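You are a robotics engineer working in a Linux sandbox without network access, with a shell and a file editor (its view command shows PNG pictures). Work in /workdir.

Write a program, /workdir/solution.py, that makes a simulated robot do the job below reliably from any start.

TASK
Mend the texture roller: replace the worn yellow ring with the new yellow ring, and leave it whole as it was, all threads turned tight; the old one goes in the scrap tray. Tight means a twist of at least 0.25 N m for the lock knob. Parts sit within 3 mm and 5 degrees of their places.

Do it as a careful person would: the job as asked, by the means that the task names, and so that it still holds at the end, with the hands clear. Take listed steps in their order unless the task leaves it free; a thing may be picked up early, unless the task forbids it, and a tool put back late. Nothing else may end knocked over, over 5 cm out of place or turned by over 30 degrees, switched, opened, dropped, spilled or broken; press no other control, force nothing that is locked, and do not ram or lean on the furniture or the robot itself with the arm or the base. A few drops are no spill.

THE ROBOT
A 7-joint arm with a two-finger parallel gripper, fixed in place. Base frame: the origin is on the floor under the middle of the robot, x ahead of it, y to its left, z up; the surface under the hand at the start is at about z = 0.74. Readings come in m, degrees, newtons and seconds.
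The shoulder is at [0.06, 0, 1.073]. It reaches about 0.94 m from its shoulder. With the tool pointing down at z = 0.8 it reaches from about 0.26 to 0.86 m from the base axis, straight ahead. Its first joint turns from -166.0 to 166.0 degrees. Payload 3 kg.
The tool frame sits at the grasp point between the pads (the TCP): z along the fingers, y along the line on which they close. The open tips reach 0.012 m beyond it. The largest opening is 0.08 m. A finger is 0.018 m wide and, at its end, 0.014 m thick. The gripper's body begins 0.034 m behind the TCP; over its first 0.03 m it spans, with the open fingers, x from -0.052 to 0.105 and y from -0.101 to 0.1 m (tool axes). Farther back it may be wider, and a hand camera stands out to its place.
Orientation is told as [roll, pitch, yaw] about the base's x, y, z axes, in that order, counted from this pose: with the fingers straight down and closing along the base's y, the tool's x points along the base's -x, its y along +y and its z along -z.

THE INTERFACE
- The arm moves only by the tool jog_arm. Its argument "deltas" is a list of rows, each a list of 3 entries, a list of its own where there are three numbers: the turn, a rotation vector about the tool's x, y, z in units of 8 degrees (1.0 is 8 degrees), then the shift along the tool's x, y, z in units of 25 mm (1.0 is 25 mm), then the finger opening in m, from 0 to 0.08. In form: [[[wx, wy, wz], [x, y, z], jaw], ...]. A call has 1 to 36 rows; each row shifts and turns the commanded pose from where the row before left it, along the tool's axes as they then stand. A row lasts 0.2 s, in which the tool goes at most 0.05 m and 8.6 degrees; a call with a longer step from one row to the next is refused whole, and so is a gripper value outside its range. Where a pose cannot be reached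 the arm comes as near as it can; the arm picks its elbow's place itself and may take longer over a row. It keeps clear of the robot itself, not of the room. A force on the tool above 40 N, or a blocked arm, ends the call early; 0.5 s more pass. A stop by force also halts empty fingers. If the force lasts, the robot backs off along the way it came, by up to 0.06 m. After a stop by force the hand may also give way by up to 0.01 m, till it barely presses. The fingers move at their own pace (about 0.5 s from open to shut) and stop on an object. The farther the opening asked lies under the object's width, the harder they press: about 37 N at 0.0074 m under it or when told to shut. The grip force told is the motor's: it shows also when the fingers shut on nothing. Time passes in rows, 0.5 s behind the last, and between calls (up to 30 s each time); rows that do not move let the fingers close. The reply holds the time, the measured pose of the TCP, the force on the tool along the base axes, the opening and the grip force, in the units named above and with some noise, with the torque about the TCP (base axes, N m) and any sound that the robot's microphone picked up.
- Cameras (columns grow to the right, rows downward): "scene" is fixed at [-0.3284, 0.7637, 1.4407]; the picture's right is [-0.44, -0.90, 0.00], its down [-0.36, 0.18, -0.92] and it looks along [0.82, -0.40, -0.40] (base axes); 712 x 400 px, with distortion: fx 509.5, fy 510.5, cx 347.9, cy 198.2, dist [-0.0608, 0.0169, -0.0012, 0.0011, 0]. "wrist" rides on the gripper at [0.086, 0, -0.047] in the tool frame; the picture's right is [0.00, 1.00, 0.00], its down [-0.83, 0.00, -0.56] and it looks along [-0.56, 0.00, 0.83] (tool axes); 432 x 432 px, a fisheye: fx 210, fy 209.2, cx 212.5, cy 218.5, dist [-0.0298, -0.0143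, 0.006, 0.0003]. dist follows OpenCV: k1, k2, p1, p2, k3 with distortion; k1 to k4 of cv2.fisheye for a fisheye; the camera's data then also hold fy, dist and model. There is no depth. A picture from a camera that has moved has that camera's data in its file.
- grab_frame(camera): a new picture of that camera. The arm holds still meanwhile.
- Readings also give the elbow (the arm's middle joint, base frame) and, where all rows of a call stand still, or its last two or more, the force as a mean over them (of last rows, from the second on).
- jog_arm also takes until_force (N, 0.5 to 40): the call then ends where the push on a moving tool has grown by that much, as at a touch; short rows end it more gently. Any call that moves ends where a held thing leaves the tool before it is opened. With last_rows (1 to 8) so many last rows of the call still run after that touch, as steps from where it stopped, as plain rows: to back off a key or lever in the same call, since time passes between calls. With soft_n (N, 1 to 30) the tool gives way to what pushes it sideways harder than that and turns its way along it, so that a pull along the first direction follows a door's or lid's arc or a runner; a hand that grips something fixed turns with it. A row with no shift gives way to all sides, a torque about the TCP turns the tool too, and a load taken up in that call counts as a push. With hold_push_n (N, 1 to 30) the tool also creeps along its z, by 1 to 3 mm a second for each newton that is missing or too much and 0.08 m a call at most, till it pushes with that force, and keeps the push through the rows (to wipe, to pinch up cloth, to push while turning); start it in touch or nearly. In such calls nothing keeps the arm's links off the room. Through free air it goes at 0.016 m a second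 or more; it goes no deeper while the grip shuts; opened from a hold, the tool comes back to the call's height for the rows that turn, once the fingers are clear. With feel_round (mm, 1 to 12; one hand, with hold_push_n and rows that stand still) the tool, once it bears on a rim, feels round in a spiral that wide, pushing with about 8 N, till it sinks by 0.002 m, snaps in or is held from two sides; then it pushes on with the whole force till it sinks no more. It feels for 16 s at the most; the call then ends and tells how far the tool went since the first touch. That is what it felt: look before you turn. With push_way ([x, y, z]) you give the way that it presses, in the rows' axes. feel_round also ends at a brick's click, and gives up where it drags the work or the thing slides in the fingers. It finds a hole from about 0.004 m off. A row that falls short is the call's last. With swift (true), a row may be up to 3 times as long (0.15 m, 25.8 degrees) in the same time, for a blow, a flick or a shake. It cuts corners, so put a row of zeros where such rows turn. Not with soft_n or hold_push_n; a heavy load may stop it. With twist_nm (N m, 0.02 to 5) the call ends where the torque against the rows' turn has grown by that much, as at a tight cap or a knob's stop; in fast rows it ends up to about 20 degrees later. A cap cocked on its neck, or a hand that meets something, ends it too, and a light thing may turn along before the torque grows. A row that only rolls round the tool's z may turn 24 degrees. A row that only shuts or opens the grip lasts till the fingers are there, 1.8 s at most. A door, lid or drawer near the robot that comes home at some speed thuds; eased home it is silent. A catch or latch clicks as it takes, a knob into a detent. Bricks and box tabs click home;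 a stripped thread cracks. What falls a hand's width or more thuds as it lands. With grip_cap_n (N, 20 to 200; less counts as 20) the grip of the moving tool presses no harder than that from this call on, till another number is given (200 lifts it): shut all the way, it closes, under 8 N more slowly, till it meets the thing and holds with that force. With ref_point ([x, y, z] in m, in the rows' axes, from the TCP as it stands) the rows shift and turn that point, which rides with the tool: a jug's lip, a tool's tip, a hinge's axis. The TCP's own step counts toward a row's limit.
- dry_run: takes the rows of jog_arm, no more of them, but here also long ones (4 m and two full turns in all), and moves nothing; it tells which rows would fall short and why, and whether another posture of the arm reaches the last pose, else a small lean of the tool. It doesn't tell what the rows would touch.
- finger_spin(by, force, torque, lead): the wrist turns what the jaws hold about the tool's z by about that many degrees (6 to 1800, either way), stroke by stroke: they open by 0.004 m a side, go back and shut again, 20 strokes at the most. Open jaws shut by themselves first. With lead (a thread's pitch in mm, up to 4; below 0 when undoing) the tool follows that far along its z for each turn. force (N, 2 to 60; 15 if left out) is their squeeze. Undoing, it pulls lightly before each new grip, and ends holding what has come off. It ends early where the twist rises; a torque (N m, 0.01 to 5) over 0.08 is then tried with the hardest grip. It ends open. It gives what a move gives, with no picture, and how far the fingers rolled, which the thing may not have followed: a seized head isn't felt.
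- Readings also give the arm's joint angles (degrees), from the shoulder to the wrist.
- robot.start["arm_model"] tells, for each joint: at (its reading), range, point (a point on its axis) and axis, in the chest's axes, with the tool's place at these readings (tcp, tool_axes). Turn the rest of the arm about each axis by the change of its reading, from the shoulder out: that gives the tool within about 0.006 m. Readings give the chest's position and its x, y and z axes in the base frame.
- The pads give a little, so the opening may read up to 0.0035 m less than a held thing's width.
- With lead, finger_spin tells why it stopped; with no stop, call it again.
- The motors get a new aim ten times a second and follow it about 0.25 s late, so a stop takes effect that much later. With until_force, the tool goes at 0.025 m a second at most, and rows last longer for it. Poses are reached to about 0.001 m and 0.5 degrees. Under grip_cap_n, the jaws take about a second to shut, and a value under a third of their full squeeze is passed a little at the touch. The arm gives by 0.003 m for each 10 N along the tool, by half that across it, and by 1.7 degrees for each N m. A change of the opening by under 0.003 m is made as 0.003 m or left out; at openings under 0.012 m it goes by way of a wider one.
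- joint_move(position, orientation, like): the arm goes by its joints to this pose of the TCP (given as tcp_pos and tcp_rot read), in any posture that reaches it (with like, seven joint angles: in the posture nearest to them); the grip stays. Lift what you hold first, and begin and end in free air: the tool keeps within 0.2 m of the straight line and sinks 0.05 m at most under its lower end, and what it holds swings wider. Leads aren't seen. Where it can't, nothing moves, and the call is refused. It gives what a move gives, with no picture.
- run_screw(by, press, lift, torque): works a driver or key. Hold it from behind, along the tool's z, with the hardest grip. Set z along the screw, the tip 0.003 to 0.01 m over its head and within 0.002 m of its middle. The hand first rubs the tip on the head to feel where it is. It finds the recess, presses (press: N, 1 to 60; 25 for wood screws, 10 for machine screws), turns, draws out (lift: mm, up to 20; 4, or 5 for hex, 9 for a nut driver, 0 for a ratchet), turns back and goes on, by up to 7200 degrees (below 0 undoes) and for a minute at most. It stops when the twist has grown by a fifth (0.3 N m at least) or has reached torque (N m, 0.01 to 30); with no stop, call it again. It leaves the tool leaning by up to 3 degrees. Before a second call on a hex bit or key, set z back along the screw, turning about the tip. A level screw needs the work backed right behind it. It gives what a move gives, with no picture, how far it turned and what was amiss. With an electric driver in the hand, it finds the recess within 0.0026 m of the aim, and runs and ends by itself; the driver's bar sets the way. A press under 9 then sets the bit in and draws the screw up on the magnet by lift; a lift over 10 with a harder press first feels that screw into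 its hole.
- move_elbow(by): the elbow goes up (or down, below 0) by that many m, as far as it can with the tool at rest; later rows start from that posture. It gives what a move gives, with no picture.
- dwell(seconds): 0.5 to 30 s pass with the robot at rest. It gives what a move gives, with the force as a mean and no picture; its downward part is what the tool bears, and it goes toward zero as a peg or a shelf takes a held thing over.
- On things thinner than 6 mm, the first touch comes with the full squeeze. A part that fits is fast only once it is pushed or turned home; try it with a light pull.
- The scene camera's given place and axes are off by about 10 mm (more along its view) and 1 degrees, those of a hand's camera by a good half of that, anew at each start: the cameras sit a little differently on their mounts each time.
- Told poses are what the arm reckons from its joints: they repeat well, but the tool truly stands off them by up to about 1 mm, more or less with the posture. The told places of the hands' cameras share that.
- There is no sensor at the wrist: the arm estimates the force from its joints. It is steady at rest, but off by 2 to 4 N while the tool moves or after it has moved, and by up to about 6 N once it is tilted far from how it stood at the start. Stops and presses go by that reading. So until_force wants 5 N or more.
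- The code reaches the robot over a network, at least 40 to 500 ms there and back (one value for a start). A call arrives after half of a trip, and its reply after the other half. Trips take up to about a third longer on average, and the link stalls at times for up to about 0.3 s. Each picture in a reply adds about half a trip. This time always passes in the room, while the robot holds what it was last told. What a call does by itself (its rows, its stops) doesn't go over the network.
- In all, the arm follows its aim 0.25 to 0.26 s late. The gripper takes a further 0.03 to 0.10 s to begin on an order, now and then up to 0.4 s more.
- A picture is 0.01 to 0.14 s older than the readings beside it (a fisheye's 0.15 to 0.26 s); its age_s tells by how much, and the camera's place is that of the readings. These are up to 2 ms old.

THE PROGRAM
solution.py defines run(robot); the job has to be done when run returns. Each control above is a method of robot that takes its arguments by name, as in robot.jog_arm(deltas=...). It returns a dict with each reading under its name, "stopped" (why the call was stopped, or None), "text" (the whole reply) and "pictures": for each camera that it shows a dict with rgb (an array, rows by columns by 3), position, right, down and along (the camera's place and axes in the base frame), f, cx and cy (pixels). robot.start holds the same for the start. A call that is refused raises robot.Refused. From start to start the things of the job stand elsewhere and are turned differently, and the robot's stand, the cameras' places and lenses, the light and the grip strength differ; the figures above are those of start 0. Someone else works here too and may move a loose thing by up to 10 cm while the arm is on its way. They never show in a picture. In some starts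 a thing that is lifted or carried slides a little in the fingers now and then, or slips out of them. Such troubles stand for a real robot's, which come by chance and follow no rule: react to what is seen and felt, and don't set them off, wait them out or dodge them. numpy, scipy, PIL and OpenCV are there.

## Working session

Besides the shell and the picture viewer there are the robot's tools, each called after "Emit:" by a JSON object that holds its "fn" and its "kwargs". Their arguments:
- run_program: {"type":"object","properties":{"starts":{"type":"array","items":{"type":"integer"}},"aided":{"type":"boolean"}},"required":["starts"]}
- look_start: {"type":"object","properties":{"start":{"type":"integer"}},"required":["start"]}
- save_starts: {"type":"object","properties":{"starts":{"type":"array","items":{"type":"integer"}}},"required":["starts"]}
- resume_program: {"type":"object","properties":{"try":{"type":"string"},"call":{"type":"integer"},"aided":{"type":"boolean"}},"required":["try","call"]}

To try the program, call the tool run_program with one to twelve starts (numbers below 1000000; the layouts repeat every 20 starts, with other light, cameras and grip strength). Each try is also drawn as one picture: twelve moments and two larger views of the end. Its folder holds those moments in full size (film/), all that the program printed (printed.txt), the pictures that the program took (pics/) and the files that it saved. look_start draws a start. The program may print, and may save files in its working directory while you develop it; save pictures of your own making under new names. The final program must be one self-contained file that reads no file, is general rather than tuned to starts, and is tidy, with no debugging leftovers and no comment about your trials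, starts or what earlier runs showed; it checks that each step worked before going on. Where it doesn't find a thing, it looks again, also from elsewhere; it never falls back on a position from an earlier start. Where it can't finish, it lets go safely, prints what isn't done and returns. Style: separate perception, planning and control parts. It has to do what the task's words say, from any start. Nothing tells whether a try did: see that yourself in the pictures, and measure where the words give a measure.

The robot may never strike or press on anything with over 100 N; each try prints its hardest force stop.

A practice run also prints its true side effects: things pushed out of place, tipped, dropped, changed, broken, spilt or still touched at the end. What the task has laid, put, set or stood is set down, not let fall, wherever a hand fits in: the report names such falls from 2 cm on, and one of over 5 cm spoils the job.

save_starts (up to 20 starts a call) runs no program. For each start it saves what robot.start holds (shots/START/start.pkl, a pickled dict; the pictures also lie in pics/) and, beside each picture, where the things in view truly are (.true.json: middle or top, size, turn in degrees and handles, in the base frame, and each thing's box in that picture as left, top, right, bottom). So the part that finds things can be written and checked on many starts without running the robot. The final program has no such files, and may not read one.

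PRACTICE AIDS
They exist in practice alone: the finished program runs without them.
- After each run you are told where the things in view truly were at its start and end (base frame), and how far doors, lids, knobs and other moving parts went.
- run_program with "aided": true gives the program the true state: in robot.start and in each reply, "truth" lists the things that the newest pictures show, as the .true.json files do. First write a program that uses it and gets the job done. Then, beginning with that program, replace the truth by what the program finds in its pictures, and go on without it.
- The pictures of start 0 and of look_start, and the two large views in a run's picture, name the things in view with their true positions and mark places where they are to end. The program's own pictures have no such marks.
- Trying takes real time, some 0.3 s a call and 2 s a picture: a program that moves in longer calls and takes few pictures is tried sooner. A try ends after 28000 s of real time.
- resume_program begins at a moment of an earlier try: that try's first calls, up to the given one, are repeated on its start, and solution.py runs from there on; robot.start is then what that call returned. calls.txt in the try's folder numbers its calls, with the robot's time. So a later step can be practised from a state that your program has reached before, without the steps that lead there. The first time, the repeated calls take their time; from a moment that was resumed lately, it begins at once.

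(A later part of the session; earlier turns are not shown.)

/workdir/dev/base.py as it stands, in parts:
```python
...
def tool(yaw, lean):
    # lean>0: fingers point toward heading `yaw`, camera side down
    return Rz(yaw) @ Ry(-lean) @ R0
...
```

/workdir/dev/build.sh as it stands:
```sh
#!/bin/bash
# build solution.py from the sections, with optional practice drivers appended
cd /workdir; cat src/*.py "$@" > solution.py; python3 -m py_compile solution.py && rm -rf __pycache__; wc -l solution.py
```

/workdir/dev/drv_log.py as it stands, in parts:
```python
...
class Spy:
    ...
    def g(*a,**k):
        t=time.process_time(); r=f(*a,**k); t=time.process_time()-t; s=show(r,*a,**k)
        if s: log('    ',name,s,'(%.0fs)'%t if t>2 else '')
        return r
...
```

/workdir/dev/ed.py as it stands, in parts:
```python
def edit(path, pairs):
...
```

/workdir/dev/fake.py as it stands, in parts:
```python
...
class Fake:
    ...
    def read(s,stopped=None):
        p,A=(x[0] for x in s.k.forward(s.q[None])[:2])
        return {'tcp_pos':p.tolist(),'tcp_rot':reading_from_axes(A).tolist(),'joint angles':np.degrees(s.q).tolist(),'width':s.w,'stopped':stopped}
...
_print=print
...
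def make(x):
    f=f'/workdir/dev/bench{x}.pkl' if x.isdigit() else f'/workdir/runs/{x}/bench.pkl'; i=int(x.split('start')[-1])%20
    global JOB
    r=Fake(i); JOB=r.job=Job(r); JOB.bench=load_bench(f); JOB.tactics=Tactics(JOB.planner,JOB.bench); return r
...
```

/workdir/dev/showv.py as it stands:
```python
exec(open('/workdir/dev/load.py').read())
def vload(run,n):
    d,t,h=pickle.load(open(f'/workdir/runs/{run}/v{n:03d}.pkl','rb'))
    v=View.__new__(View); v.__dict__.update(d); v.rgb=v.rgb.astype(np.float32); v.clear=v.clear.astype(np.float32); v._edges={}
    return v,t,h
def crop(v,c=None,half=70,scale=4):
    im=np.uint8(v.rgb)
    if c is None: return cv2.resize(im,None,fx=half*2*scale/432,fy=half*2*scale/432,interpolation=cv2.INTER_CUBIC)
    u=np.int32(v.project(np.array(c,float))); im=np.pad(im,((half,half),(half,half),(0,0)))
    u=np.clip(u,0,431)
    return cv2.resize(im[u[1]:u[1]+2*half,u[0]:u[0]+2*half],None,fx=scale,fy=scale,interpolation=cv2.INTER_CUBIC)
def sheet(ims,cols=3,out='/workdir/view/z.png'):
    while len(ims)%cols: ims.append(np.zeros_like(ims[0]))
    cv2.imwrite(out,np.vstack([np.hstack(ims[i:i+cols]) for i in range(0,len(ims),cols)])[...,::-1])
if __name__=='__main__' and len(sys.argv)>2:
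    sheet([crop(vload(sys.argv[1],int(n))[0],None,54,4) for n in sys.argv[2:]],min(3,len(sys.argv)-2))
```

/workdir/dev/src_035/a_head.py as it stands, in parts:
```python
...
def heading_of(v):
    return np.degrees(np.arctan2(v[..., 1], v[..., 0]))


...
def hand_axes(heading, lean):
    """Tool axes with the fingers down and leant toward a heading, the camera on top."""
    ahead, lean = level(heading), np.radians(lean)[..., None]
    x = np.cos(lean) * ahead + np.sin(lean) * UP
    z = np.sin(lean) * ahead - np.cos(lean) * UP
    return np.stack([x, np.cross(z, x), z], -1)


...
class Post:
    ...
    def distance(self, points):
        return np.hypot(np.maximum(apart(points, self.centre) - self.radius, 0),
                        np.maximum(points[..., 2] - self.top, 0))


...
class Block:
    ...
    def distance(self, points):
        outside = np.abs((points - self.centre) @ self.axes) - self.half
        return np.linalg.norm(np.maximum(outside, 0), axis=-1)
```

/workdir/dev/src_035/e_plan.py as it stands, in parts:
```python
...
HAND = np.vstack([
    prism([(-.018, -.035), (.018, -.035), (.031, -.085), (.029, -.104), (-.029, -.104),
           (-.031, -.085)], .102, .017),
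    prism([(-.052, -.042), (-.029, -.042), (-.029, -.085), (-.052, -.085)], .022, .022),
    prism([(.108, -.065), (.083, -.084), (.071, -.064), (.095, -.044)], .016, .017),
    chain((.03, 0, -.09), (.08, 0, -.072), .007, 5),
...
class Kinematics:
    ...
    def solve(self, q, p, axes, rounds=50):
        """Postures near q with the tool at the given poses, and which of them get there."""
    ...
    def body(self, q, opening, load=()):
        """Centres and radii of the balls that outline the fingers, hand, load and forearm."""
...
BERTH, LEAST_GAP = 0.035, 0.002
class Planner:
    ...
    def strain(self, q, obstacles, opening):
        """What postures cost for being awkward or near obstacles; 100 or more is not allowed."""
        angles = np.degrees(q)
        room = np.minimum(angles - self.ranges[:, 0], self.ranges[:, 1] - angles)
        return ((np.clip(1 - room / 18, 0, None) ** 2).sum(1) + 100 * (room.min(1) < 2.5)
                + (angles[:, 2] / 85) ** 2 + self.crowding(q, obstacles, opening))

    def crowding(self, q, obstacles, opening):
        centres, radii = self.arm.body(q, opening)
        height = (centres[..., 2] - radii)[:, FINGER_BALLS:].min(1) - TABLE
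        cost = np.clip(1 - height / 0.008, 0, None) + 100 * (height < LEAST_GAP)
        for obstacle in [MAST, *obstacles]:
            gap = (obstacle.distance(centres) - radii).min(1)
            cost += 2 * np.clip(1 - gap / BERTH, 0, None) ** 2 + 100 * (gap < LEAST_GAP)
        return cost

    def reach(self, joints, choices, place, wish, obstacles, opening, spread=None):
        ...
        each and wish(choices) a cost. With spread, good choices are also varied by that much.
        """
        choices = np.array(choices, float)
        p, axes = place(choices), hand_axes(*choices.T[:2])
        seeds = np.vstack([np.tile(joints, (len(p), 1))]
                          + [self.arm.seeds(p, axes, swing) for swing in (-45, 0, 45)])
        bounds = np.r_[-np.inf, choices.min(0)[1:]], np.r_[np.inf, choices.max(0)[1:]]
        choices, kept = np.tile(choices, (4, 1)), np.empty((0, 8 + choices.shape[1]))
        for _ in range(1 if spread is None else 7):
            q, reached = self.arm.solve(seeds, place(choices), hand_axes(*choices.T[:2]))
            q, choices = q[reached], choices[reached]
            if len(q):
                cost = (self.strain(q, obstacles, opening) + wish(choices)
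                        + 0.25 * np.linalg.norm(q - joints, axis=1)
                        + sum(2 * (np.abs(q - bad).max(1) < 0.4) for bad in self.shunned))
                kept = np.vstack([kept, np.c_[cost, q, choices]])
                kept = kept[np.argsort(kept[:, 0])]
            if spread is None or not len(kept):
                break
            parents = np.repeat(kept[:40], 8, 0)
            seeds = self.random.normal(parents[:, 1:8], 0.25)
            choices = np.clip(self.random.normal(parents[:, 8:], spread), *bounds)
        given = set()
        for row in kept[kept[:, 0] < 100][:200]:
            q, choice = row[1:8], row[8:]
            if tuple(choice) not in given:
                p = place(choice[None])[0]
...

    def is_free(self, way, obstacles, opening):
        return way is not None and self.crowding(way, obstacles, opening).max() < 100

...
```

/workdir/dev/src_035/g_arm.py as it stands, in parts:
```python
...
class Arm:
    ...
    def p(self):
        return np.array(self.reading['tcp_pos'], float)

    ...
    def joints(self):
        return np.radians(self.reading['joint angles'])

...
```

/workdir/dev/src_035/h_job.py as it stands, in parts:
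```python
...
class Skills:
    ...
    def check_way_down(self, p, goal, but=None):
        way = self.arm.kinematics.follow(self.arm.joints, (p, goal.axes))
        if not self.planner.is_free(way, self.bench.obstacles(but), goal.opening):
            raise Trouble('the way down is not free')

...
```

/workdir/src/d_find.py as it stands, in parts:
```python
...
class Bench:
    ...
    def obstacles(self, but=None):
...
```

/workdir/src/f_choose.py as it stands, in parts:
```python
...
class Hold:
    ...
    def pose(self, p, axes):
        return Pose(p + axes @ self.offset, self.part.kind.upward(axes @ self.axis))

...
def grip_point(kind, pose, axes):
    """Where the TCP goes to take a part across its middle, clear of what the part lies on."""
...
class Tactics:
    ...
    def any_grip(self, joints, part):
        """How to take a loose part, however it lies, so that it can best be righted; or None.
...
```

```bash
cd /workdir && cat > /tmp/t2.py <<'EOF'
__name__='y'
exec(open('/workdir/dev/fake.py').read())
r=make(sys.argv[1]); J=JOB; P=J.planner; k=P.arm; b=J.bench
b.stack=b.stack[:2]; part=b.new; obs=b.obstacles(part)
_print([type(o).__name__ for o in obs], part.pose.centre, b.axis)
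rng=np.random.default_rng(0)
bear=heading_of(part.pose.centre-k.shoulder)
for dh in range(-50,51,10):
    row=[]
    for lean in (25,30,35,40,45,50):
        A=hand_axes(bear+dh,float(lean)); p=grip_point(part.kind,part.pose,A)
        seeds=np.vstack([k.seeds(p[None],A[None],s) for s in range(-100,101,10)])
        q,ok=k.solve(seeds,p,A); q=q[ok]
        if not len(q): row.append('      -        '); continue
        c,rad=k.body(q,0.079); gap=np.min([(o.distance(c)-rad).min(1) for o in obs],0)
        ang=np.degrees(q); room=np.minimum(ang-P.ranges[:,0],P.ranges[:,1]-ang).min(1)
        s=P.strain(q,obs,0.079); i=np.argmin(s-50*np.minimum(gap,0.002))
        row.append('%5.1f g%3.0f r%3.0f'%(s[i]%100+(50 if s[i]>=100 else 0),gap[i]*1e3,room[i]))
    _print('%4d'%(bear+dh),' | '.join(row))
EOF
python3 /tmp/t2.py 036_start430; python3 /tmp/t2.py 036_start420;  python3 /tmp/t2.py 035_start415; python3 dev/showv.py 036_start407 235 250
```

```text
['Block', 'Block', 'Block', 'Post', 'Post', 'Post', 'Block', 'Block', 'Block', 'Block'] [0.3657 0.8241 0.75  ] [0.3    0.7057 0.74  ]
  19       -         |       -         |       -         |       -         |       -         |       -        
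  29       -         |       -         |       -         |       -         |       -         |  58.7 g -3 r  2
  39       -         |       -         |       -         |  58.8 g-26 r  6 |  57.5 g-18 r  8 |  58.5 g-10 r  6
  49       -         |       -         |  59.2 g-30 r  4 |  59.4 g-28 r 12 |  59.9 g-29 r 13 |  62.1 g-29 r  6
  59       -         |       -         |  57.4 g-24 r 10 |  61.0 g-37 r 13 |  65.2 g-48 r  6 |  67.8 g-48 r -2
  69       -         |       -         |  56.2 g-18 r 13 |  59.5 g-29 r 11 |  62.1 g-35 r  3 |  64.8 g-35 r -4
  79       -         |       -         |  54.3 g -5 r 12 |  56.0 g-11 r 12 |  57.4 g-13 r  5 |  59.4 g-11 r -2
  89       -         |       -         |  55.6 g-10 r  4 |  55.3 g -4 r  2 |  57.9 g-11 r  0 |  61.6 g-18 r  0
  99       -         |       -         |       -         |       -         |       -         |       -        
 109       -         |       -         |       -         |       -         |       -         |       -        
 119       -         |       -         |       -         |       -         |       -         |       -        
['Block', 'Block', 'Block', 'Post', 'Post', 'Post', 'Block', 'Block', 'Block', 'Block'] [0.8647 0.349  0.75  ] [0.781 0.215 0.74 ]
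 -26       -         |       -         |       -         |       -         |       -         |       -        
 -16       -         |       -         |       -         |       -         |       -         |  57.4 g -5 r  3
  -6       -         |       -         |       -         |   2.6 g 14 r  6 |   3.6 g 11 r 11 |   4.4 g  8 r 14
   3       -         |       -         |   1.7 g 18 r 10 |   3.2 g 13 r 13 |   5.6 g  6 r 12 |   7.3 g  3 r  5
  13       -         |  51.2 g 27 r  1 |   0.8 g 20 r 14 |   2.1 g 15 r 12 |   6.0 g  8 r  5 |  61.4 g -2 r -2
  23       -         |   0.8 g 27 r  4 |   0.1 g 32 r 14 |   0.4 g 28 r 10 |  51.8 g 21 r  2 |  56.1 g 12 r -5
  33       -         |  52.0 g 13 r  0 |   1.0 g 15 r  9 |   1.0 g 14 r 10 |   1.8 g 10 r  4 |  54.1 g 10 r -3
  43       -         |       -         |  54.0 g -7 r  3 |  53.8 g -6 r  3 |  55.7 g-15 r  0 |  57.6 g-16 r  0
  53       -         |       -         |       -         |       -         |       -         |       -        
  63       -         |       -         |       -         |       -         |       -         |       -        
  73       -         |       -         |       -         |       -         |       -         |       -        
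['Block', 'Block', 'Block', 'Post', 'Post', 'Post', 'Block', 'Block', 'Block', 'Block'] [ 0.449  -0.7918  0.75  ] [ 0.3219 -0.7464  0.74  ]
-113       -         |       -         |       -         |       -         |       -         |       -        
-103       -         |       -         |       -         |       -         |       -         |       -        
 -93       -         |       -         |       -         |       -         |  57.0 g  1 r  4 |  57.0 g  0 r  9
 -83       -         |       -         |       -         |  56.7 g  0 r  8 |  56.9 g  0 r 12 |  57.6 g  0 r  8
 -73       -         |       -         |  56.3 g -5 r  7 |  57.5 g -8 r 12 |  59.2 g -8 r  7 |  60.9 g -6 r -0
 -63       -         |       -         |   3.8 g  4 r  9 |  55.7 g -4 r 11 |  58.7 g-12 r  4 |  63.4 g-18 r -3
 -53       -         |       -         |   2.1 g 15 r  7 |   3.3 g 11 r 13 |   5.5 g  3 r  6 |  59.7 g -3 r -1
 -43       -         |       -         |       -         |  55.1 g -0 r  2 |  56.0 g -0 r  0 |  58.2 g  1 r  0
 -33       -         |       -         |       -         |       -         |       -         |       -        
 -23       -         |       -         |       -         |       -         |       -         |       -        
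 -13       -         |       -         |       -         |       -         |       -         |       -        
```

View /workdir/view/z.png

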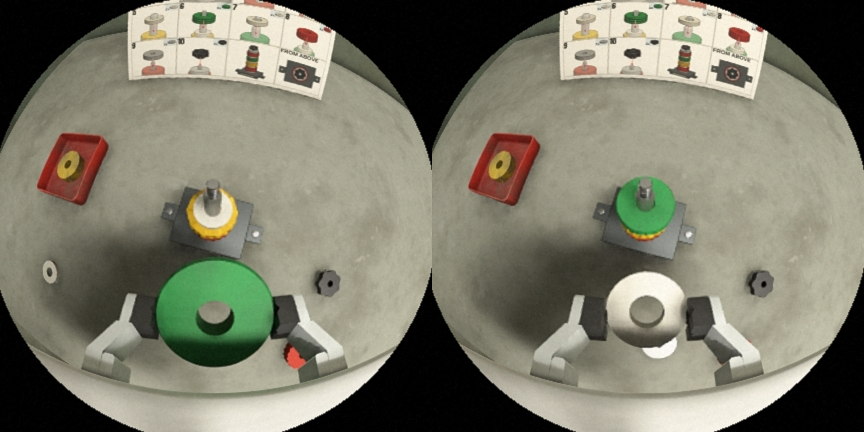

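```bash
cd /workdir && cat dev/showv.py; grep -n "look_at_hold metal" -B1 runs/035_start409/log.txt runs/035_start404/log.txt | cut -c1-150
```

```text
exec(open('/workdir/dev/load.py').read())
def vload(run,n):
    d,t,h=pickle.load(open(f'/workdir/runs/{run}/v{n:03d}.pkl','rb'))
    v=View.__new__(View); v.__dict__.update(d); v.rgb=v.rgb.astype(np.float32); v.clear=v.clear.astype(np.float32); v._edges={}
    return v,t,h
def crop(v,c=None,half=70,scale=4):
    im=np.uint8(v.rgb)
    if c is None: return cv2.resize(im,None,fx=half*2*scale/432,fy=half*2*scale/432,interpolation=cv2.INTER_CUBIC)
    u=np.int32(v.project(np.array(c,float))); im=np.pad(im,((half,half),(half,half),(0,0)))
    u=np.clip(u,0,431)
    return cv2.resize(im[u[1]:u[1]+2*half,u[0]:u[0]+2*half],None,fx=scale,fy=scale,interpolation=cv2.INTER_CUBIC)
def sheet(ims,cols=3,out='/workdir/view/z.png'):
    while len(ims)%cols: ims.append(np.zeros_like(ims[0]))
    cv2.imwrite(out,np.vstack([np.hstack(ims[i:i+cols]) for i in range(0,len(ims),cols)])[...,::-1])
if __name__=='__main__' and len(sys.argv)>2:
    sheet([crop(vload(sys.argv[1],int(n))[0],None,54,4) for n in sys.argv[2:]],min(3,len(sys.argv)-2))
runs/035_start409/log.txt-528-263 PICTURE [ 56.  67.   0.  34. -35. 109. -50.]
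runs/035_start409/log.txt:529:     fit_disc look_at_hold metal 0.53 moved [0.  0.  0.1] tilt 1.3 end flange err [-0.6 -0.3 -0.4] tilt 180 
--
runs/035_start404/log.txt-83-46 PICTURE [-30.  20. -14. 140. -54.  52. -27.]
runs/035_start404/log.txt:84:     fit_disc look_at_hold metal 0.63 moved [ 0. -0. -0.] tilt 0.1 end flange err [-0.7  0.1  0.6] tilt 0 
--
runs/035_start404/log.txt-480-227 PICTURE [-28.  26. -18. 108. -40.  66. -52.]
runs/035_start404/log.txt:481:     fit_disc look_at_hold metal 0.56 moved [ 0. -0.  0.] tilt 0.8 end flange err [-0.7 -0.1  0.6] tilt 0 
```

```bash
cd /workdir && cat > /tmp/t3.py <<'EOF'
__name__='y'
exec(open('/workdir/dev/showv.py').read())
ims=[]
for run,n in (('035_start409',263),('035_start404',227)):
    v,t,h=vload(run,n); ims.append(crop(v,v.tool[0],70,3))
sheet(ims,2)
EOF
python3 /tmp/t3.py; cat > /tmp/e5.py <<'EOF'
exec(open('dev/ed.py').read())
edit('e_plan.py',[("        for _ in range(1 if spread is None else 7):\n","        for count in range(20):\n"),
("            if spread is None or not len(kept):\n","            if spread is None or not len(kept) or count >= 6 and kept[0, 0] < 100:\n"),
("    def crowding(self, q, obstacles, opening):","    def crowding(self, q, obstacles, opening, least=LEAST_GAP):"),
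("100 * (height < LEAST_GAP)","100 * (height < least)"),("100 * (gap < LEAST_GAP)","100 * (gap < least)"),
("""    def is_free(self, way, obstacles, opening):
        return way is not None and self.crowding(way, obstacles, opening).max() < 100""",
"""    def is_free(self, way, obstacles, opening, least=LEAST_GAP):
        return way is not None and self.crowding(way, obstacles, opening, least).max() < 100""")])
edit('h_job.py',[("self.bench.obstacles(but), goal.opening):","self.bench.obstacles(but), goal.opening, least=0):")])
EOF
python3 /tmp/e5.py; cat > /tmp/t2.py <<'EOF'
__name__='y'
exec(open('/workdir/dev/fake.py').read())
r=make(sys.argv[1]); J=JOB; P=J.planner; k=P.arm; b=J.bench
b.stack=b.stack[:2]; part=b.new; obs=b.obstacles(part)
for i in range(4):
    t=time.time(); g=J.tactics.any_grip(J.arm.joints,part)
    if g is None: _print(None); continue
    c,rad=k.body(g.joints[None],g.opening)
    _print(g.choice,g.opening,np.degrees(g.joints).round(),'%.0fs'%(time.time()-t))
    for o in obs[:6]:
        d=o.distance(c[0])-rad; j=np.argmin(d)
        if d[j]<0.015: _print('   ',type(o).__name__,'%.1f'%(d[j]*1e3),j,len(HAND),len(rad),((c[0,j]-g.p)@g.axes).round(3),rad[j])
EOF
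python3 /tmp/t2.py 036_start430; grep -n "def find_card" -A32 src/c_calib.py src/b_view.py | head -50
```

```text
[85.7371 37.5993  0.    ] 0.079 [  53.   90.   38.   40.  -37.   23. -193.] 2s
    Block 12.4 281 359 382 [-0.052 -0.011 -0.042] 0.0
    Post 2.2 372 359 382 [-0.074 -0.073 -0.207] 0.056
[86.399  37.3063  0.0034] 0.079 [  52.   88.   39.   42.  -38.   23. -193.] 1s
    Block 13.0 281 359 382 [-0.052 -0.011 -0.042] 0.0
    Post 2.9 360 359 382 [-0.013 -0.068 -0.122] 0.024
[86.0574 38.985   0.0005] 0.079 [  54.   88.   34.   43.  -29.   20. -196.] 2s
    Block 11.3 281 359 382 [-0.052 -0.011 -0.042] 0.0
    Post 2.0 365 359 382 [ 0.    -0.    -0.177] 0.048
[86.5183 37.869   0.    ] 0.079 [  51.   91.   44.   39.  -44.   24. -192.] 2s
    Block 12.0 281 359 382 [-0.052 -0.011 -0.042] 0.0
    Post 3.5 365 359 382 [ 0.    -0.    -0.177] 0.048
src/c_calib.py:89:def find_card(spots, roller):
src/c_calib.py-90-    """The box round the standing card that most of the raised spots lie on, or None."""
src/c_calib.py-91-    spots = spots[(spots[:, 2] > TABLE + 0.02) & (apart(spots, roller) > 0.08)]
src/c_calib.py-92-    if len(spots) < 30:
src/c_calib.py-93-        return None
src/c_calib.py-94-    trios = spots[np.random.default_rng(2).integers(len(spots), size=(400, 3))]
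src/c_calib.py-95-    normals = unit(np.cross(trios[:, 1] - trios[:, 0], trios[:, 2] - trios[:, 0]))
src/c_calib.py-96-    near = np.abs(spots @ normals.T - (trios[:, 0] * normals).sum(1)) < 0.005
src/c_calib.py-97-    on = spots[near[:, np.argmax(near.sum(0) * (np.abs(normals).sum(1) > 0.5))]]
src/c_calib.py-98-    normal = np.linalg.svd(on - on.mean(0), full_matrices=False)[2][2]
src/c_calib.py-99-    if len(on) < 20 or abs(normal[2]) > 0.8:
src/c_calib.py-100-        return None
src/c_calib.py-101-    along = unit(np.cross(UP, normal))
src/c_calib.py-102-    axes = np.stack([along, np.cross(normal, along), normal], 1)
src/c_calib.py-103-    foot = on.mean(0) + axes[:, 1] * (TABLE - on[:, 2].mean()) / axes[2, 1]
src/c_calib.py-104-    left, right = np.percentile((on - foot) @ along, [1, 99])
src/c_calib.py-105-    half = max((right - left) / 2, CARD_WIDTH - (right - left) / 2) + 0.005
src/c_calib.py-106-    return Block(foot + along * (left + right) / 2 + axes[:, 1] * CARD_HEIGHT / 2, axes,
src/c_calib.py-107-                 np.array([half, CARD_HEIGHT / 2 + 0.01, 0.004]))
src/c_calib.py-108-
```

View /workdir/view/z.png

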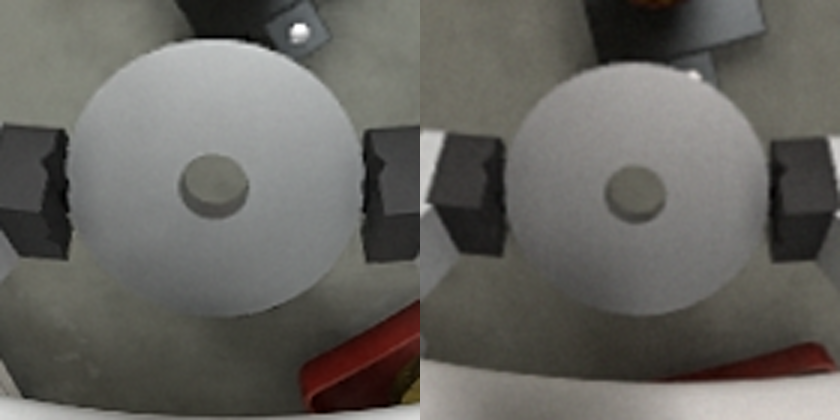

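```bash
cd /workdir && cat dev/drv_stress.py
```

```text
# ---- practice: drops on purpose ----
RNG=None; INJ={'left':5,'last':-9,'n':0,'lie':False,'flipped':False}
def let_fall(job,note):
    arm=job.arm; print('INJECT',note,job.hold.part.name,'at',(arm.p-job.bench.axis).round(3),'tilt %.0f'%job.hold.pose(arm.p,arm.axes).tilt)
    w=arm.width; arm.set_jaw(min(0.08,w+0.014)); arm.call('dwell',seconds=1.5)
    raise Dropped('x')
_bring=Skills.bring
def bring(self,spots,short,height):
    INJ['n']+=1; arm=self.arm; bench=self.bench
    if INJ['lie'] or INJ['left']<=0 or INJ['n']-INJ['last']<2 or RNG.random()>0.45: return _bring(self,spots,short,height)
    INJ['left']-=1; INJ['last']=INJ['n']; kind=RNG.choice(['stud','route','tray','plate','edge'],p=[.25,.2,.15,.2,.2])
    go=Arm.go
    def partway(a,*poses):
        way=straight_ways([a.aim,*poses],0.004,3); Arm.go=go
        near=[i for i,(p,_) in enumerate(way) if apart(p,bench.axis)<0.07]
        i=RNG.choice(near) if near and kind=='stud' else RNG.integers(len(way))
        a.jog(way[5:i:6]+[way[i]]); let_fall(self,kind)
    if kind=='stud' and short==0.08:
        spot,goal=_bring(self,spots,short,height)
        arm.slide(arm.aim[0]+RNG.uniform(0.03,0.08)*level(goal.choice[0])); let_fall(self,kind)
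    if kind in('stud','route'):
        Arm.go=partway
        try: return _bring(self,spots,short,height)
        finally: Arm.go=go
    if kind=='tray':
        _bring(self,[bench.tray.centre+RNG.uniform(-.05,.05,3)*[1,1,0]],0,0.075); let_fall(self,kind)
    if kind=='plate':
        self.loosen(); self.rise()
        arm.slide(at_height(bench.axis+RNG.uniform(0.055,0.075)*level(RNG.uniform(0,360)),HOVER)); let_fall(self,kind)
    spot,goal=_bring(self,self.tactics.spots(arm.joints,self.hold.part,LEAN),0,0.06)
    h,l=goal.choice[:2]
    for lean in ((-30,-15) if l>15 else (70,55)):
        way=arm.kinematics.follow(arm.joints,(arm.p,hand_axes(h,np.float64(lean))))
        if self.planner.is_free(way,bench.obstacles(),0.06): arm.go((arm.p,hand_axes(h,np.float64(lean)))); break
    arm.feel(arm.p-0.045*UP,0.005); let_fall(self,kind)
Skills.bring=bring
_confirm=Bench.confirm; _look=Skills.look_at_hold
Bench.confirm=lambda s,v,p: True if INJ['lie'] and p.kind==KNOB else _confirm(s,v,p)
Skills.look_at_hold=lambda s: s.arm.picture() if INJ['lie'] else _look(s)
_unscrew=Job.unscrew
def unscrew(self):
    _unscrew(self); knob=self.bench.wanted[-1]
    if INJ['flipped'] or not INJ['flip']: return
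    INJ['flipped']=True
    try:
        for _ in range(2):
            INJ['lie']=True; knob.pose.axis=-knob.pose.axis
            self.shift(knob); INJ['lie']=False
            self.lose(knob); self.search(knob); print('INJECT flip: tilt %.0f'%knob.pose.tilt)
    finally: INJ['lie']=False
Job.unscrew=unscrew
_run=run
def run(robot):
    global RNG
    RNG=np.random.default_rng(int(abs(robot.start['pictures']['scene']['position'][0])*1e5)); INJ['flip']=RNG.random()<0.5
    if INJ['flip']: INJ['left']=3
    _run(robot)
```

```bash
cd /workdir && rm -rf dev/src_037 && cp -r src dev/src_037 && dev/build.sh dev/drv_log.py dev/drv_stress.py
```

```text
2147 solution.py
```

Emit:
{"fn": "run_program", "kwargs": {"starts": [442,444,446,448,449,452,454,458], "aided": true}}

```text
start 442: the program ran to its end; ended at 1410 s after 385 calls; force stops 0; side effects: none; picture: runs/037_start442/film.png
truly, at the start (base frame, m): red ring middle [0.357, 0.569, 0.776], turned -45.0 degrees; white spacer middle [0.357, 0.569, 0.79], turned -45.0 degrees; new yellow ring middle [0.684, 0.446, 0.75], turned 119.0 degrees; white spacer middle [0.357, 0.569, 0.819], turned -45.0 degrees; green ring middle [0.357, 0.569, 0.834], turned -45.0 degrees; white spacer middle [0.357, 0.569, 0.848], turned -45.0 degrees; red ring middle [0.357, 0.569, 0.863], turned -45.0 degrees; end flange middle [0.357, 0.569, 0.878], turned -45.0 degrees; lock knob middle [0.357, 0.569, 0.893], turned -45.0 degrees; worn yellow ring middle [0.357, 0.569, 0.805], turned -45.0 degrees; scrap tray top [0.187, 0.781, 0.744], turned -45.0 degrees
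truly, at the end (base frame, m): red ring middle [0.357, 0.57, 0.776], turned -45.0 degrees; white spacer middle [0.357, 0.57, 0.79], turned -45.0 degrees; new yellow ring middle [0.358, 0.569, 0.805], turned 119.0 degrees; white spacer middle [0.358, 0.569, 0.819], turned -56.0 degrees; green ring middle [0.357, 0.569, 0.834], turned -59.0 degrees; white spacer middle [0.357, 0.57, 0.848], turned -31.0 degrees; red ring middle [0.357, 0.57, 0.863], turned -30.0 degrees; end flange middle [0.357, 0.57, 0.878], turned -14.0 degrees; lock knob middle [0.357, 0.569, 0.893], turned 110.0 degrees; worn yellow ring middle [0.182, 0.784, 0.754], turned 170.0 degrees; scrap tray top [0.187, 0.781, 0.744], turned -45.0 degrees; scrap tray middle [0.187, 0.781, 0.757], turned -45.0 degrees
INJECT route lock knob at [ 0.14  -0.102  0.093] tilt 0
  the lock knob has slipped out of the fingers
INJECT stud worn yellow ring at [-0.004 -0.01   0.194] tilt 0
  the worn yellow ring has slipped out of the fingers
INJECT route middle spacer at [-0.109  0.034  0.084] tilt 0
  the middle spacer has slipped out of the fingers
INJECT plate end flange at [ 0.045 -0.036  0.2  ] tilt 0
  the end flange has slipped out of the fingers
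done

start 444: the program ran to its end; ended at 748 s after 242 calls; force stops 0; side effects: none; picture: runs/037_start444/film.png
truly, at the start (base frame, m): red ring middle [0.322, -0.534, 0.776], turned -135.0 degrees; white spacer middle [0.322, -0.534, 0.79], turned -135.0 degrees; new yellow ring middle [0.368, -0.654, 0.75], turned 145.0 degrees; white spacer middle [0.322, -0.534, 0.819], turned -135.0 degrees; green ring middle [0.322, -0.534, 0.834], turned -135.0 degrees; white spacer middle [0.322, -0.534, 0.848], turned -135.0 degrees; red ring middle [0.322, -0.534, 0.863], turned -135.0 degrees; end flange middle [0.322, -0.534, 0.878], turned -135.0 degrees; lock knob middle [0.322, -0.534, 0.893], turned -135.0 degrees; worn yellow ring middle [0.322, -0.534, 0.805], turned -135.0 degrees; scrap tray top [0.534, -0.364, 0.744], turned -135.0 degrees
truly, at the end (base frame, m): red ring middle [0.322, -0.534, 0.776], turned -135.0 degrees; white spacer middle [0.322, -0.534, 0.79], turned -135.0 degrees; new yellow ring middle [0.322, -0.534, 0.805], turned 115.0 degrees; white spacer middle [0.307, -0.463, 0.744], turned -23.0 degrees; green ring middle [0.162, -0.405, 0.75], turned -180.0 degrees; white spacer middle [0.09, -0.645, 0.744], turned -120.0 degrees; red ring middle [0.261, -0.494, 0.75], turned -140.0 degrees; end flange middle [0.283, -0.357, 0.745], turned -165.0 degrees; lock knob middle [0.139, -0.553, 0.75], turned -125.0 degrees; worn yellow ring middle [0.533, -0.364, 0.754], turned -24.0 degrees; scrap tray top [0.534, -0.364, 0.744], turned -135.0 degrees; scrap tray middle [0.534, -0.364, 0.757], turned -135.0 degrees
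INJECT stud upper red ring at [-0.038  0.028  0.194] tilt 0
  the upper red ring has slipped out of the fingers
  trouble: the hand met something over the top spacer
INJECT route worn yellow ring at [ 0.233 -0.012  0.08 ] tilt 1
  the worn yellow ring has slipped out of the fingers
INJECT stud new yellow ring at [ 0.047 -0.12   0.058] tilt 0
  the new yellow ring has slipped out of the fingers
INJECT plate middle spacer at [-0.022  0.066  0.199] tilt 0
  the middle spacer has slipped out of the fingers
  trouble: the middle spacer is out of reach
  trouble: the middle spacer is out of reach
  trouble: the middle spacer is out of reach
  trouble: the middle spacer is out of reach
  trouble: the middle spacer is out of reach
not done: put on the middle spacer

start 446: the program ran to its end; ended at 1163 s after 352 calls; force stops 0; side effects: none; picture: runs/037_start446/film.png
truly, at the start (base frame, m): red ring middle [0.555, -0.2, 0.776], turned -90.0 degrees; white spacer middle [0.555, -0.2, 0.79], turned -90.0 degrees; new yellow ring middle [0.557, -0.335, 0.75], turned -59.0 degrees; white spacer middle [0.555, -0.2, 0.819], turned -90.0 degrees; green ring middle [0.555, -0.2, 0.834], turned -90.0 degrees; white spacer middle [0.555, -0.2, 0.848], turned -90.0 degrees; red ring middle [0.555, -0.2, 0.863], turned -90.0 degrees; end flange middle [0.555, -0.2, 0.878], turned -90.0 degrees; lock knob middle [0.555, -0.2, 0.893], turned -90.0 degrees; worn yellow ring middle [0.555, -0.2, 0.805], turned -90.0 degrees; scrap tray top [0.585, 0.07, 0.744], turned -90.0 degrees
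truly, at the end (base frame, m): red ring middle [0.555, -0.2, 0.776], turned -90.0 degrees; white spacer middle [0.555, -0.2, 0.79], turned -90.0 degrees; new yellow ring middle [0.556, -0.2, 0.805], turned -30.0 degrees; white spacer middle [0.555, -0.201, 0.819], turned -9.0 degrees; green ring middle [0.555, -0.2, 0.834], turned -120.0 degrees; white spacer middle [0.555, -0.201, 0.848], turned -75.0 degrees; red ring middle [0.555, -0.201, 0.863], turned -104.0 degrees; end flange middle [0.554, -0.201, 0.878], turned -89.0 degrees; lock knob middle [0.555, -0.2, 0.893], turned -110.0 degrees; worn yellow ring middle [0.583, 0.069, 0.754], turned -76.0 degrees; scrap tray top [0.585, 0.07, 0.744], turned -90.0 degrees; scrap tray middle [0.585, 0.07, 0.757], turned -90.0 degrees
INJECT edge lock knob at [-0.159 -0.138  0.03 ] tilt 1
  the lock knob has slipped out of the fingers
INJECT stud middle spacer at [-0.019  0.032  0.193] tilt 0
  the middle spacer has slipped out of the fingers
INJECT plate worn yellow ring at [-0.008  0.062  0.199] tilt 0
  the worn yellow ring has slipped out of the fingers
INJECT plate middle spacer at [ 0.069 -0.028  0.2  ] tilt 0
  the middle spacer has slipped out of the fingers
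done

start 448: the program ran to its end; ended at 1552 s after 450 calls; force stops 0; side effects: none; picture: runs/037_start448/film.png
truly, at the start (base frame, m): red ring middle [0.569, 0.357, 0.776], turned -45.0 degrees; white spacer middle [0.569, 0.357, 0.79], turned -45.0 degrees; new yellow ring middle [0.79, 0.123, 0.75], turned 174.0 degrees; white spacer middle [0.569, 0.357, 0.819], turned -45.0 degrees; green ring middle [0.569, 0.357, 0.834], turned -45.0 degrees; white spacer middle [0.569, 0.357, 0.848], turned -45.0 degrees; red ring middle [0.569, 0.357, 0.863], turned -45.0 degrees; end flange middle [0.569, 0.357, 0.878], turned -45.0 degrees; lock knob middle [0.569, 0.357, 0.893], turned -45.0 degrees; worn yellow ring middle [0.569, 0.357, 0.805], turned -45.0 degrees; scrap tray top [0.4, 0.569, 0.744], turned -45.0 degrees
truly, at the end (base frame, m): red ring middle [0.569, 0.357, 0.776], turned -45.0 degrees; white spacer middle [0.569, 0.357, 0.79], turned -45.0 degrees; new yellow ring middle [0.569, 0.357, 0.805], turned -140.0 degrees; white spacer middle [0.569, 0.358, 0.819], turned -12.0 degrees; green ring middle [0.569, 0.357, 0.834], turned 44.0 degrees; white spacer middle [0.569, 0.358, 0.848], turned -29.0 degrees; red ring middle [0.569, 0.358, 0.863], turned 54.0 degrees; end flange middle [0.569, 0.358, 0.878], turned -45.0 degrees; lock knob middle [0.569, 0.357, 0.893], turned 39.0 degrees; worn yellow ring middle [0.398, 0.57, 0.754], turned 0.0 degrees; scrap tray top [0.4, 0.569, 0.744], turned -45.0 degrees; scrap tray middle [0.4, 0.569, 0.757], turned -45.0 degrees; leaflet middle [0.711, 0.677, 0.873], turned -64.0 degrees
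INJECT flip: tilt 89
INJECT flip: tilt 180
INJECT stud upper red ring at [-0.032 -0.002  0.194] tilt 0
  the upper red ring has slipped out of the fingers
INJECT plate green ring at [-0.047 -0.047  0.2  ] tilt 0
  the green ring has slipped out of the fingers
  trouble: there is no free way
INJECT stud middle spacer at [ 0.003 -0.058  0.192] tilt 0
  the middle spacer has slipped out of the fingers
done

start 449: the program ran to its end; ended at 1435 s after 439 calls; force stops 0; side effects: none; picture: runs/037_start449/film.png
truly, at the start (base frame, m): red ring middle [0.569, 0.428, 0.776], turned -45.0 degrees; white spacer middle [0.569, 0.428, 0.79], turned -45.0 degrees; new yellow ring middle [0.683, 0.363, 0.75], turned 106.0 degrees; white spacer middle [0.569, 0.428, 0.819], turned -45.0 degrees; green ring middle [0.569, 0.428, 0.834], turned -45.0 degrees; white spacer middle [0.569, 0.428, 0.848], turned -45.0 degrees; red ring middle [0.569, 0.428, 0.863], turned -45.0 degrees; end flange middle [0.569, 0.428, 0.878], turned -45.0 degrees; lock knob middle [0.569, 0.428, 0.893], turned -45.0 degrees; worn yellow ring middle [0.569, 0.428, 0.805], turned -45.0 degrees; scrap tray top [0.4, 0.64, 0.744], turned -45.0 degrees
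truly, at the end (base frame, m): red ring middle [0.569, 0.428, 0.776], turned -43.0 degrees; white spacer middle [0.569, 0.427, 0.79], turned -43.0 degrees; new yellow ring middle [0.569, 0.428, 0.805], turned 13.0 degrees; white spacer middle [0.569, 0.428, 0.819], turned -45.0 degrees; green ring middle [0.57, 0.427, 0.834], turned -15.0 degrees; white spacer middle [0.57, 0.428, 0.848], turned -30.0 degrees; red ring middle [0.569, 0.427, 0.863], turned -61.0 degrees; end flange middle [0.569, 0.427, 0.878], turned -60.0 degrees; lock knob middle [0.569, 0.428, 0.893], turned -70.0 degrees; worn yellow ring middle [0.4, 0.64, 0.754], turned -164.0 degrees; scrap tray top [0.4, 0.64, 0.744], turned -45.0 degrees; scrap tray middle [0.4, 0.64, 0.757], turned -45.0 degrees; leaflet middle [0.757, 0.664, 0.873], turned -55.0 degrees
  the green ring has slipped out of the fingers
INJECT route worn yellow ring at [ 0.061 -0.364  0.131] tilt 0
  the worn yellow ring has slipped out of the fingers
  the new yellow ring has slipped out of the fingers
INJECT stud new yellow ring at [ 0.029 -0.017  0.199] tilt 0
  the new yellow ring has slipped out of the fingers
INJECT route middle spacer at [ 0.031 -0.087  0.136] tilt 0
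  the middle spacer has slipped out of the fingers
INJECT route green ring at [-0.131  0.06   0.081] tilt 0
  the green ring has slipped out of the fingers
done

start 452: the program ran to its end; ended at 348 s after 54 calls; force stops 0; side effects: none; picture: runs/037_start452/film.png
truly, at the start (base frame, m): red ring middle [0.251, -0.605, 0.776], turned -135.0 degrees; white spacer middle [0.251, -0.605, 0.79], turned -135.0 degrees; new yellow ring middle [0.211, -0.524, 0.75], turned 44.0 degrees; white spacer middle [0.251, -0.605, 0.819], turned -135.0 degrees; green ring middle [0.251, -0.605, 0.834], turned -135.0 degrees; white spacer middle [0.251, -0.605, 0.848], turned -135.0 degrees; red ring middle [0.251, -0.605, 0.863], turned -135.0 degrees; end flange middle [0.251, -0.605, 0.878], turned -135.0 degrees; lock knob middle [0.251, -0.605, 0.893], turned -135.0 degrees; worn yellow ring middle [0.251, -0.605, 0.805], turned -135.0 degrees; scrap tray top [0.463, -0.435, 0.744], turned -135.0 degrees
truly, at the end (base frame, m): red ring middle [0.251, -0.605, 0.776], turned -135.0 degrees; white spacer middle [0.251, -0.605, 0.79], turned -135.0 degrees; new yellow ring middle [0.211, -0.524, 0.75], turned 44.0 degrees; white spacer middle [0.251, -0.605, 0.819], turned -135.0 degrees; green ring middle [0.251, -0.605, 0.834], turned -135.0 degrees; white spacer middle [0.251, -0.605, 0.848], turned -135.0 degrees; red ring middle [0.251, -0.605, 0.863], turned -135.0 degrees; end flange middle [0.251, -0.605, 0.878], turned -135.0 degrees; lock knob middle [0.453, -0.466, 0.754], turned -174.0 degrees; worn yellow ring middle [0.251, -0.605, 0.805], turned -135.0 degrees; scrap tray top [0.464, -0.434, 0.744], turned -135.0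 degrees; scrap tray middle [0.464, -0.434, 0.757], turned -135.0 degrees
INJECT tray lock knob at [0.187 0.123 0.09 ] tilt 0
  the lock knob has slipped out of the fingers
  trouble: the lock knob is out of reach
  trouble: the lock knob is out of reach
  trouble: the lock knob is out of reach
  trouble: the lock knob is out of reach
  trouble: the lock knob is out of reach
not done: lay the lock knob straight

start 454: the program ran to its end; ended at 1433 s after 348 calls; force stops 0; side effects: roll flange on the floor; picture: runs/037_start454/film.png
truly, at the start (base frame, m): red ring middle [0.25, 0.655, 0.776], turned 0.0 degrees; white spacer middle [0.25, 0.655, 0.79], turned 0.0 degrees; new yellow ring middle [0.489, 0.634, 0.75], turned 27.0 degrees; white spacer middle [0.25, 0.655, 0.819], turned 0.0 degrees; green ring middle [0.25, 0.655, 0.834], turned 0.0 degrees; white spacer middle [0.25, 0.655, 0.848], turned 0.0 degrees; red ring middle [0.25, 0.655, 0.863], turned 0.0 degrees; end flange middle [0.25, 0.655, 0.878], turned 0.0 degrees; lock knob middle [0.25, 0.655, 0.893], turned 0.0 degrees; worn yellow ring middle [0.25, 0.655, 0.805], turned 0.0 degrees; scrap tray top [-0.02, 0.685, 0.744], turned 0.0 degrees
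truly, at the end (base frame, m): red ring middle [0.25, 0.655, 0.776], turned 0.0 degrees; white spacer middle [0.25, 0.655, 0.79], turned 0.0 degrees; new yellow ring middle [0.489, 0.634, 0.75], turned 27.0 degrees; white spacer middle [0.25, 0.655, 0.819], turned 0.0 degrees; green ring middle [0.25, 0.655, 0.834], turned 0.0 degrees; white spacer middle [0.25, 0.655, 0.848], turned 0.0 degrees; red ring middle [0.25, 0.655, 0.863], turned 0.0 degrees; lock knob middle [0.379, 0.52, 0.75], turned 40.0 degrees; worn yellow ring middle [0.25, 0.655, 0.805], turned 0.0 degrees; scrap tray top [-0.02, 0.685, 0.744], turned 0.0 degrees
INJECT stud end flange at [-0.002 -0.014  0.191] tilt 0
  the end flange has slipped out of the fingers
  trouble: the end flange is not found
  trouble: the end flange is not found
  trouble: the hand did not get to its place
  trouble: the end flange is not found
  trouble: the end flange is not found
not done: look for the end flange

start 458: the program ran to its end; ended at 1258 s after 363 calls; force stops 0; side effects: none; picture: runs/037_start458/film.png
truly, at the start (base frame, m): red ring middle [0.655, 0.05, 0.776], turned -90.0 degrees; white spacer middle [0.655, 0.05, 0.79], turned -90.0 degrees; new yellow ring middle [0.819, -0.015, 0.75], turned 102.0 degrees; white spacer middle [0.655, 0.05, 0.819], turned -90.0 degrees; green ring middle [0.655, 0.05, 0.834], turned -90.0 degrees; white spacer middle [0.655, 0.05, 0.848], turned -90.0 degrees; red ring middle [0.655, 0.05, 0.863], turned -90.0 degrees; end flange middle [0.655, 0.05, 0.878], turned -90.0 degrees; lock knob middle [0.655, 0.05, 0.893], turned -90.0 degrees; worn yellow ring middle [0.655, 0.05, 0.805], turned -90.0 degrees; scrap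 tray top [0.685, 0.32, 0.744], turned -90.0 degrees
truly, at the end (base frame, m): red ring middle [0.656, 0.05, 0.776], turned -89.0 degrees; white spacer middle [0.655, 0.05, 0.79], turned -87.0 degrees; new yellow ring middle [0.654, 0.05, 0.805], turned 102.0 degrees; white spacer middle [0.654, 0.05, 0.819], turned -89.0 degrees; green ring middle [0.655, 0.05, 0.834], turned -150.0 degrees; white spacer middle [0.655, 0.05, 0.848], turned 73.0 degrees; red ring middle [0.654, 0.05, 0.863], turned -89.0 degrees; end flange middle [0.654, 0.05, 0.878], turned -92.0 degrees; lock knob middle [0.655, 0.05, 0.893], turned -95.0 degrees; worn yellow ring middle [0.685, 0.322, 0.754], turned -117.0 degrees; scrap tray top [0.685, 0.32, 0.744], turned -90.0 degrees; scrap tray middle [0.685, 0.32, 0.757], turned -90.0 degrees
INJECT edge end flange at [-0.164  0.01   0.031] tilt 76
  the end flange has slipped out of the fingers
INJECT plate top spacer at [-0.036 -0.062  0.2  ] tilt 0
  the top spacer has slipped out of the fingers
  trouble: there is no place for the worn yellow ring
INJECT stud worn yellow ring at [0.133 0.114 0.076] tilt 0
  the worn yellow ring has slipped out of the fingers
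INJECT stud new yellow ring at [ 0.034 -0.036  0.198] tilt 0
  the new yellow ring has slipped out of the fingers
  trouble: the hand did not get to its place
done
```

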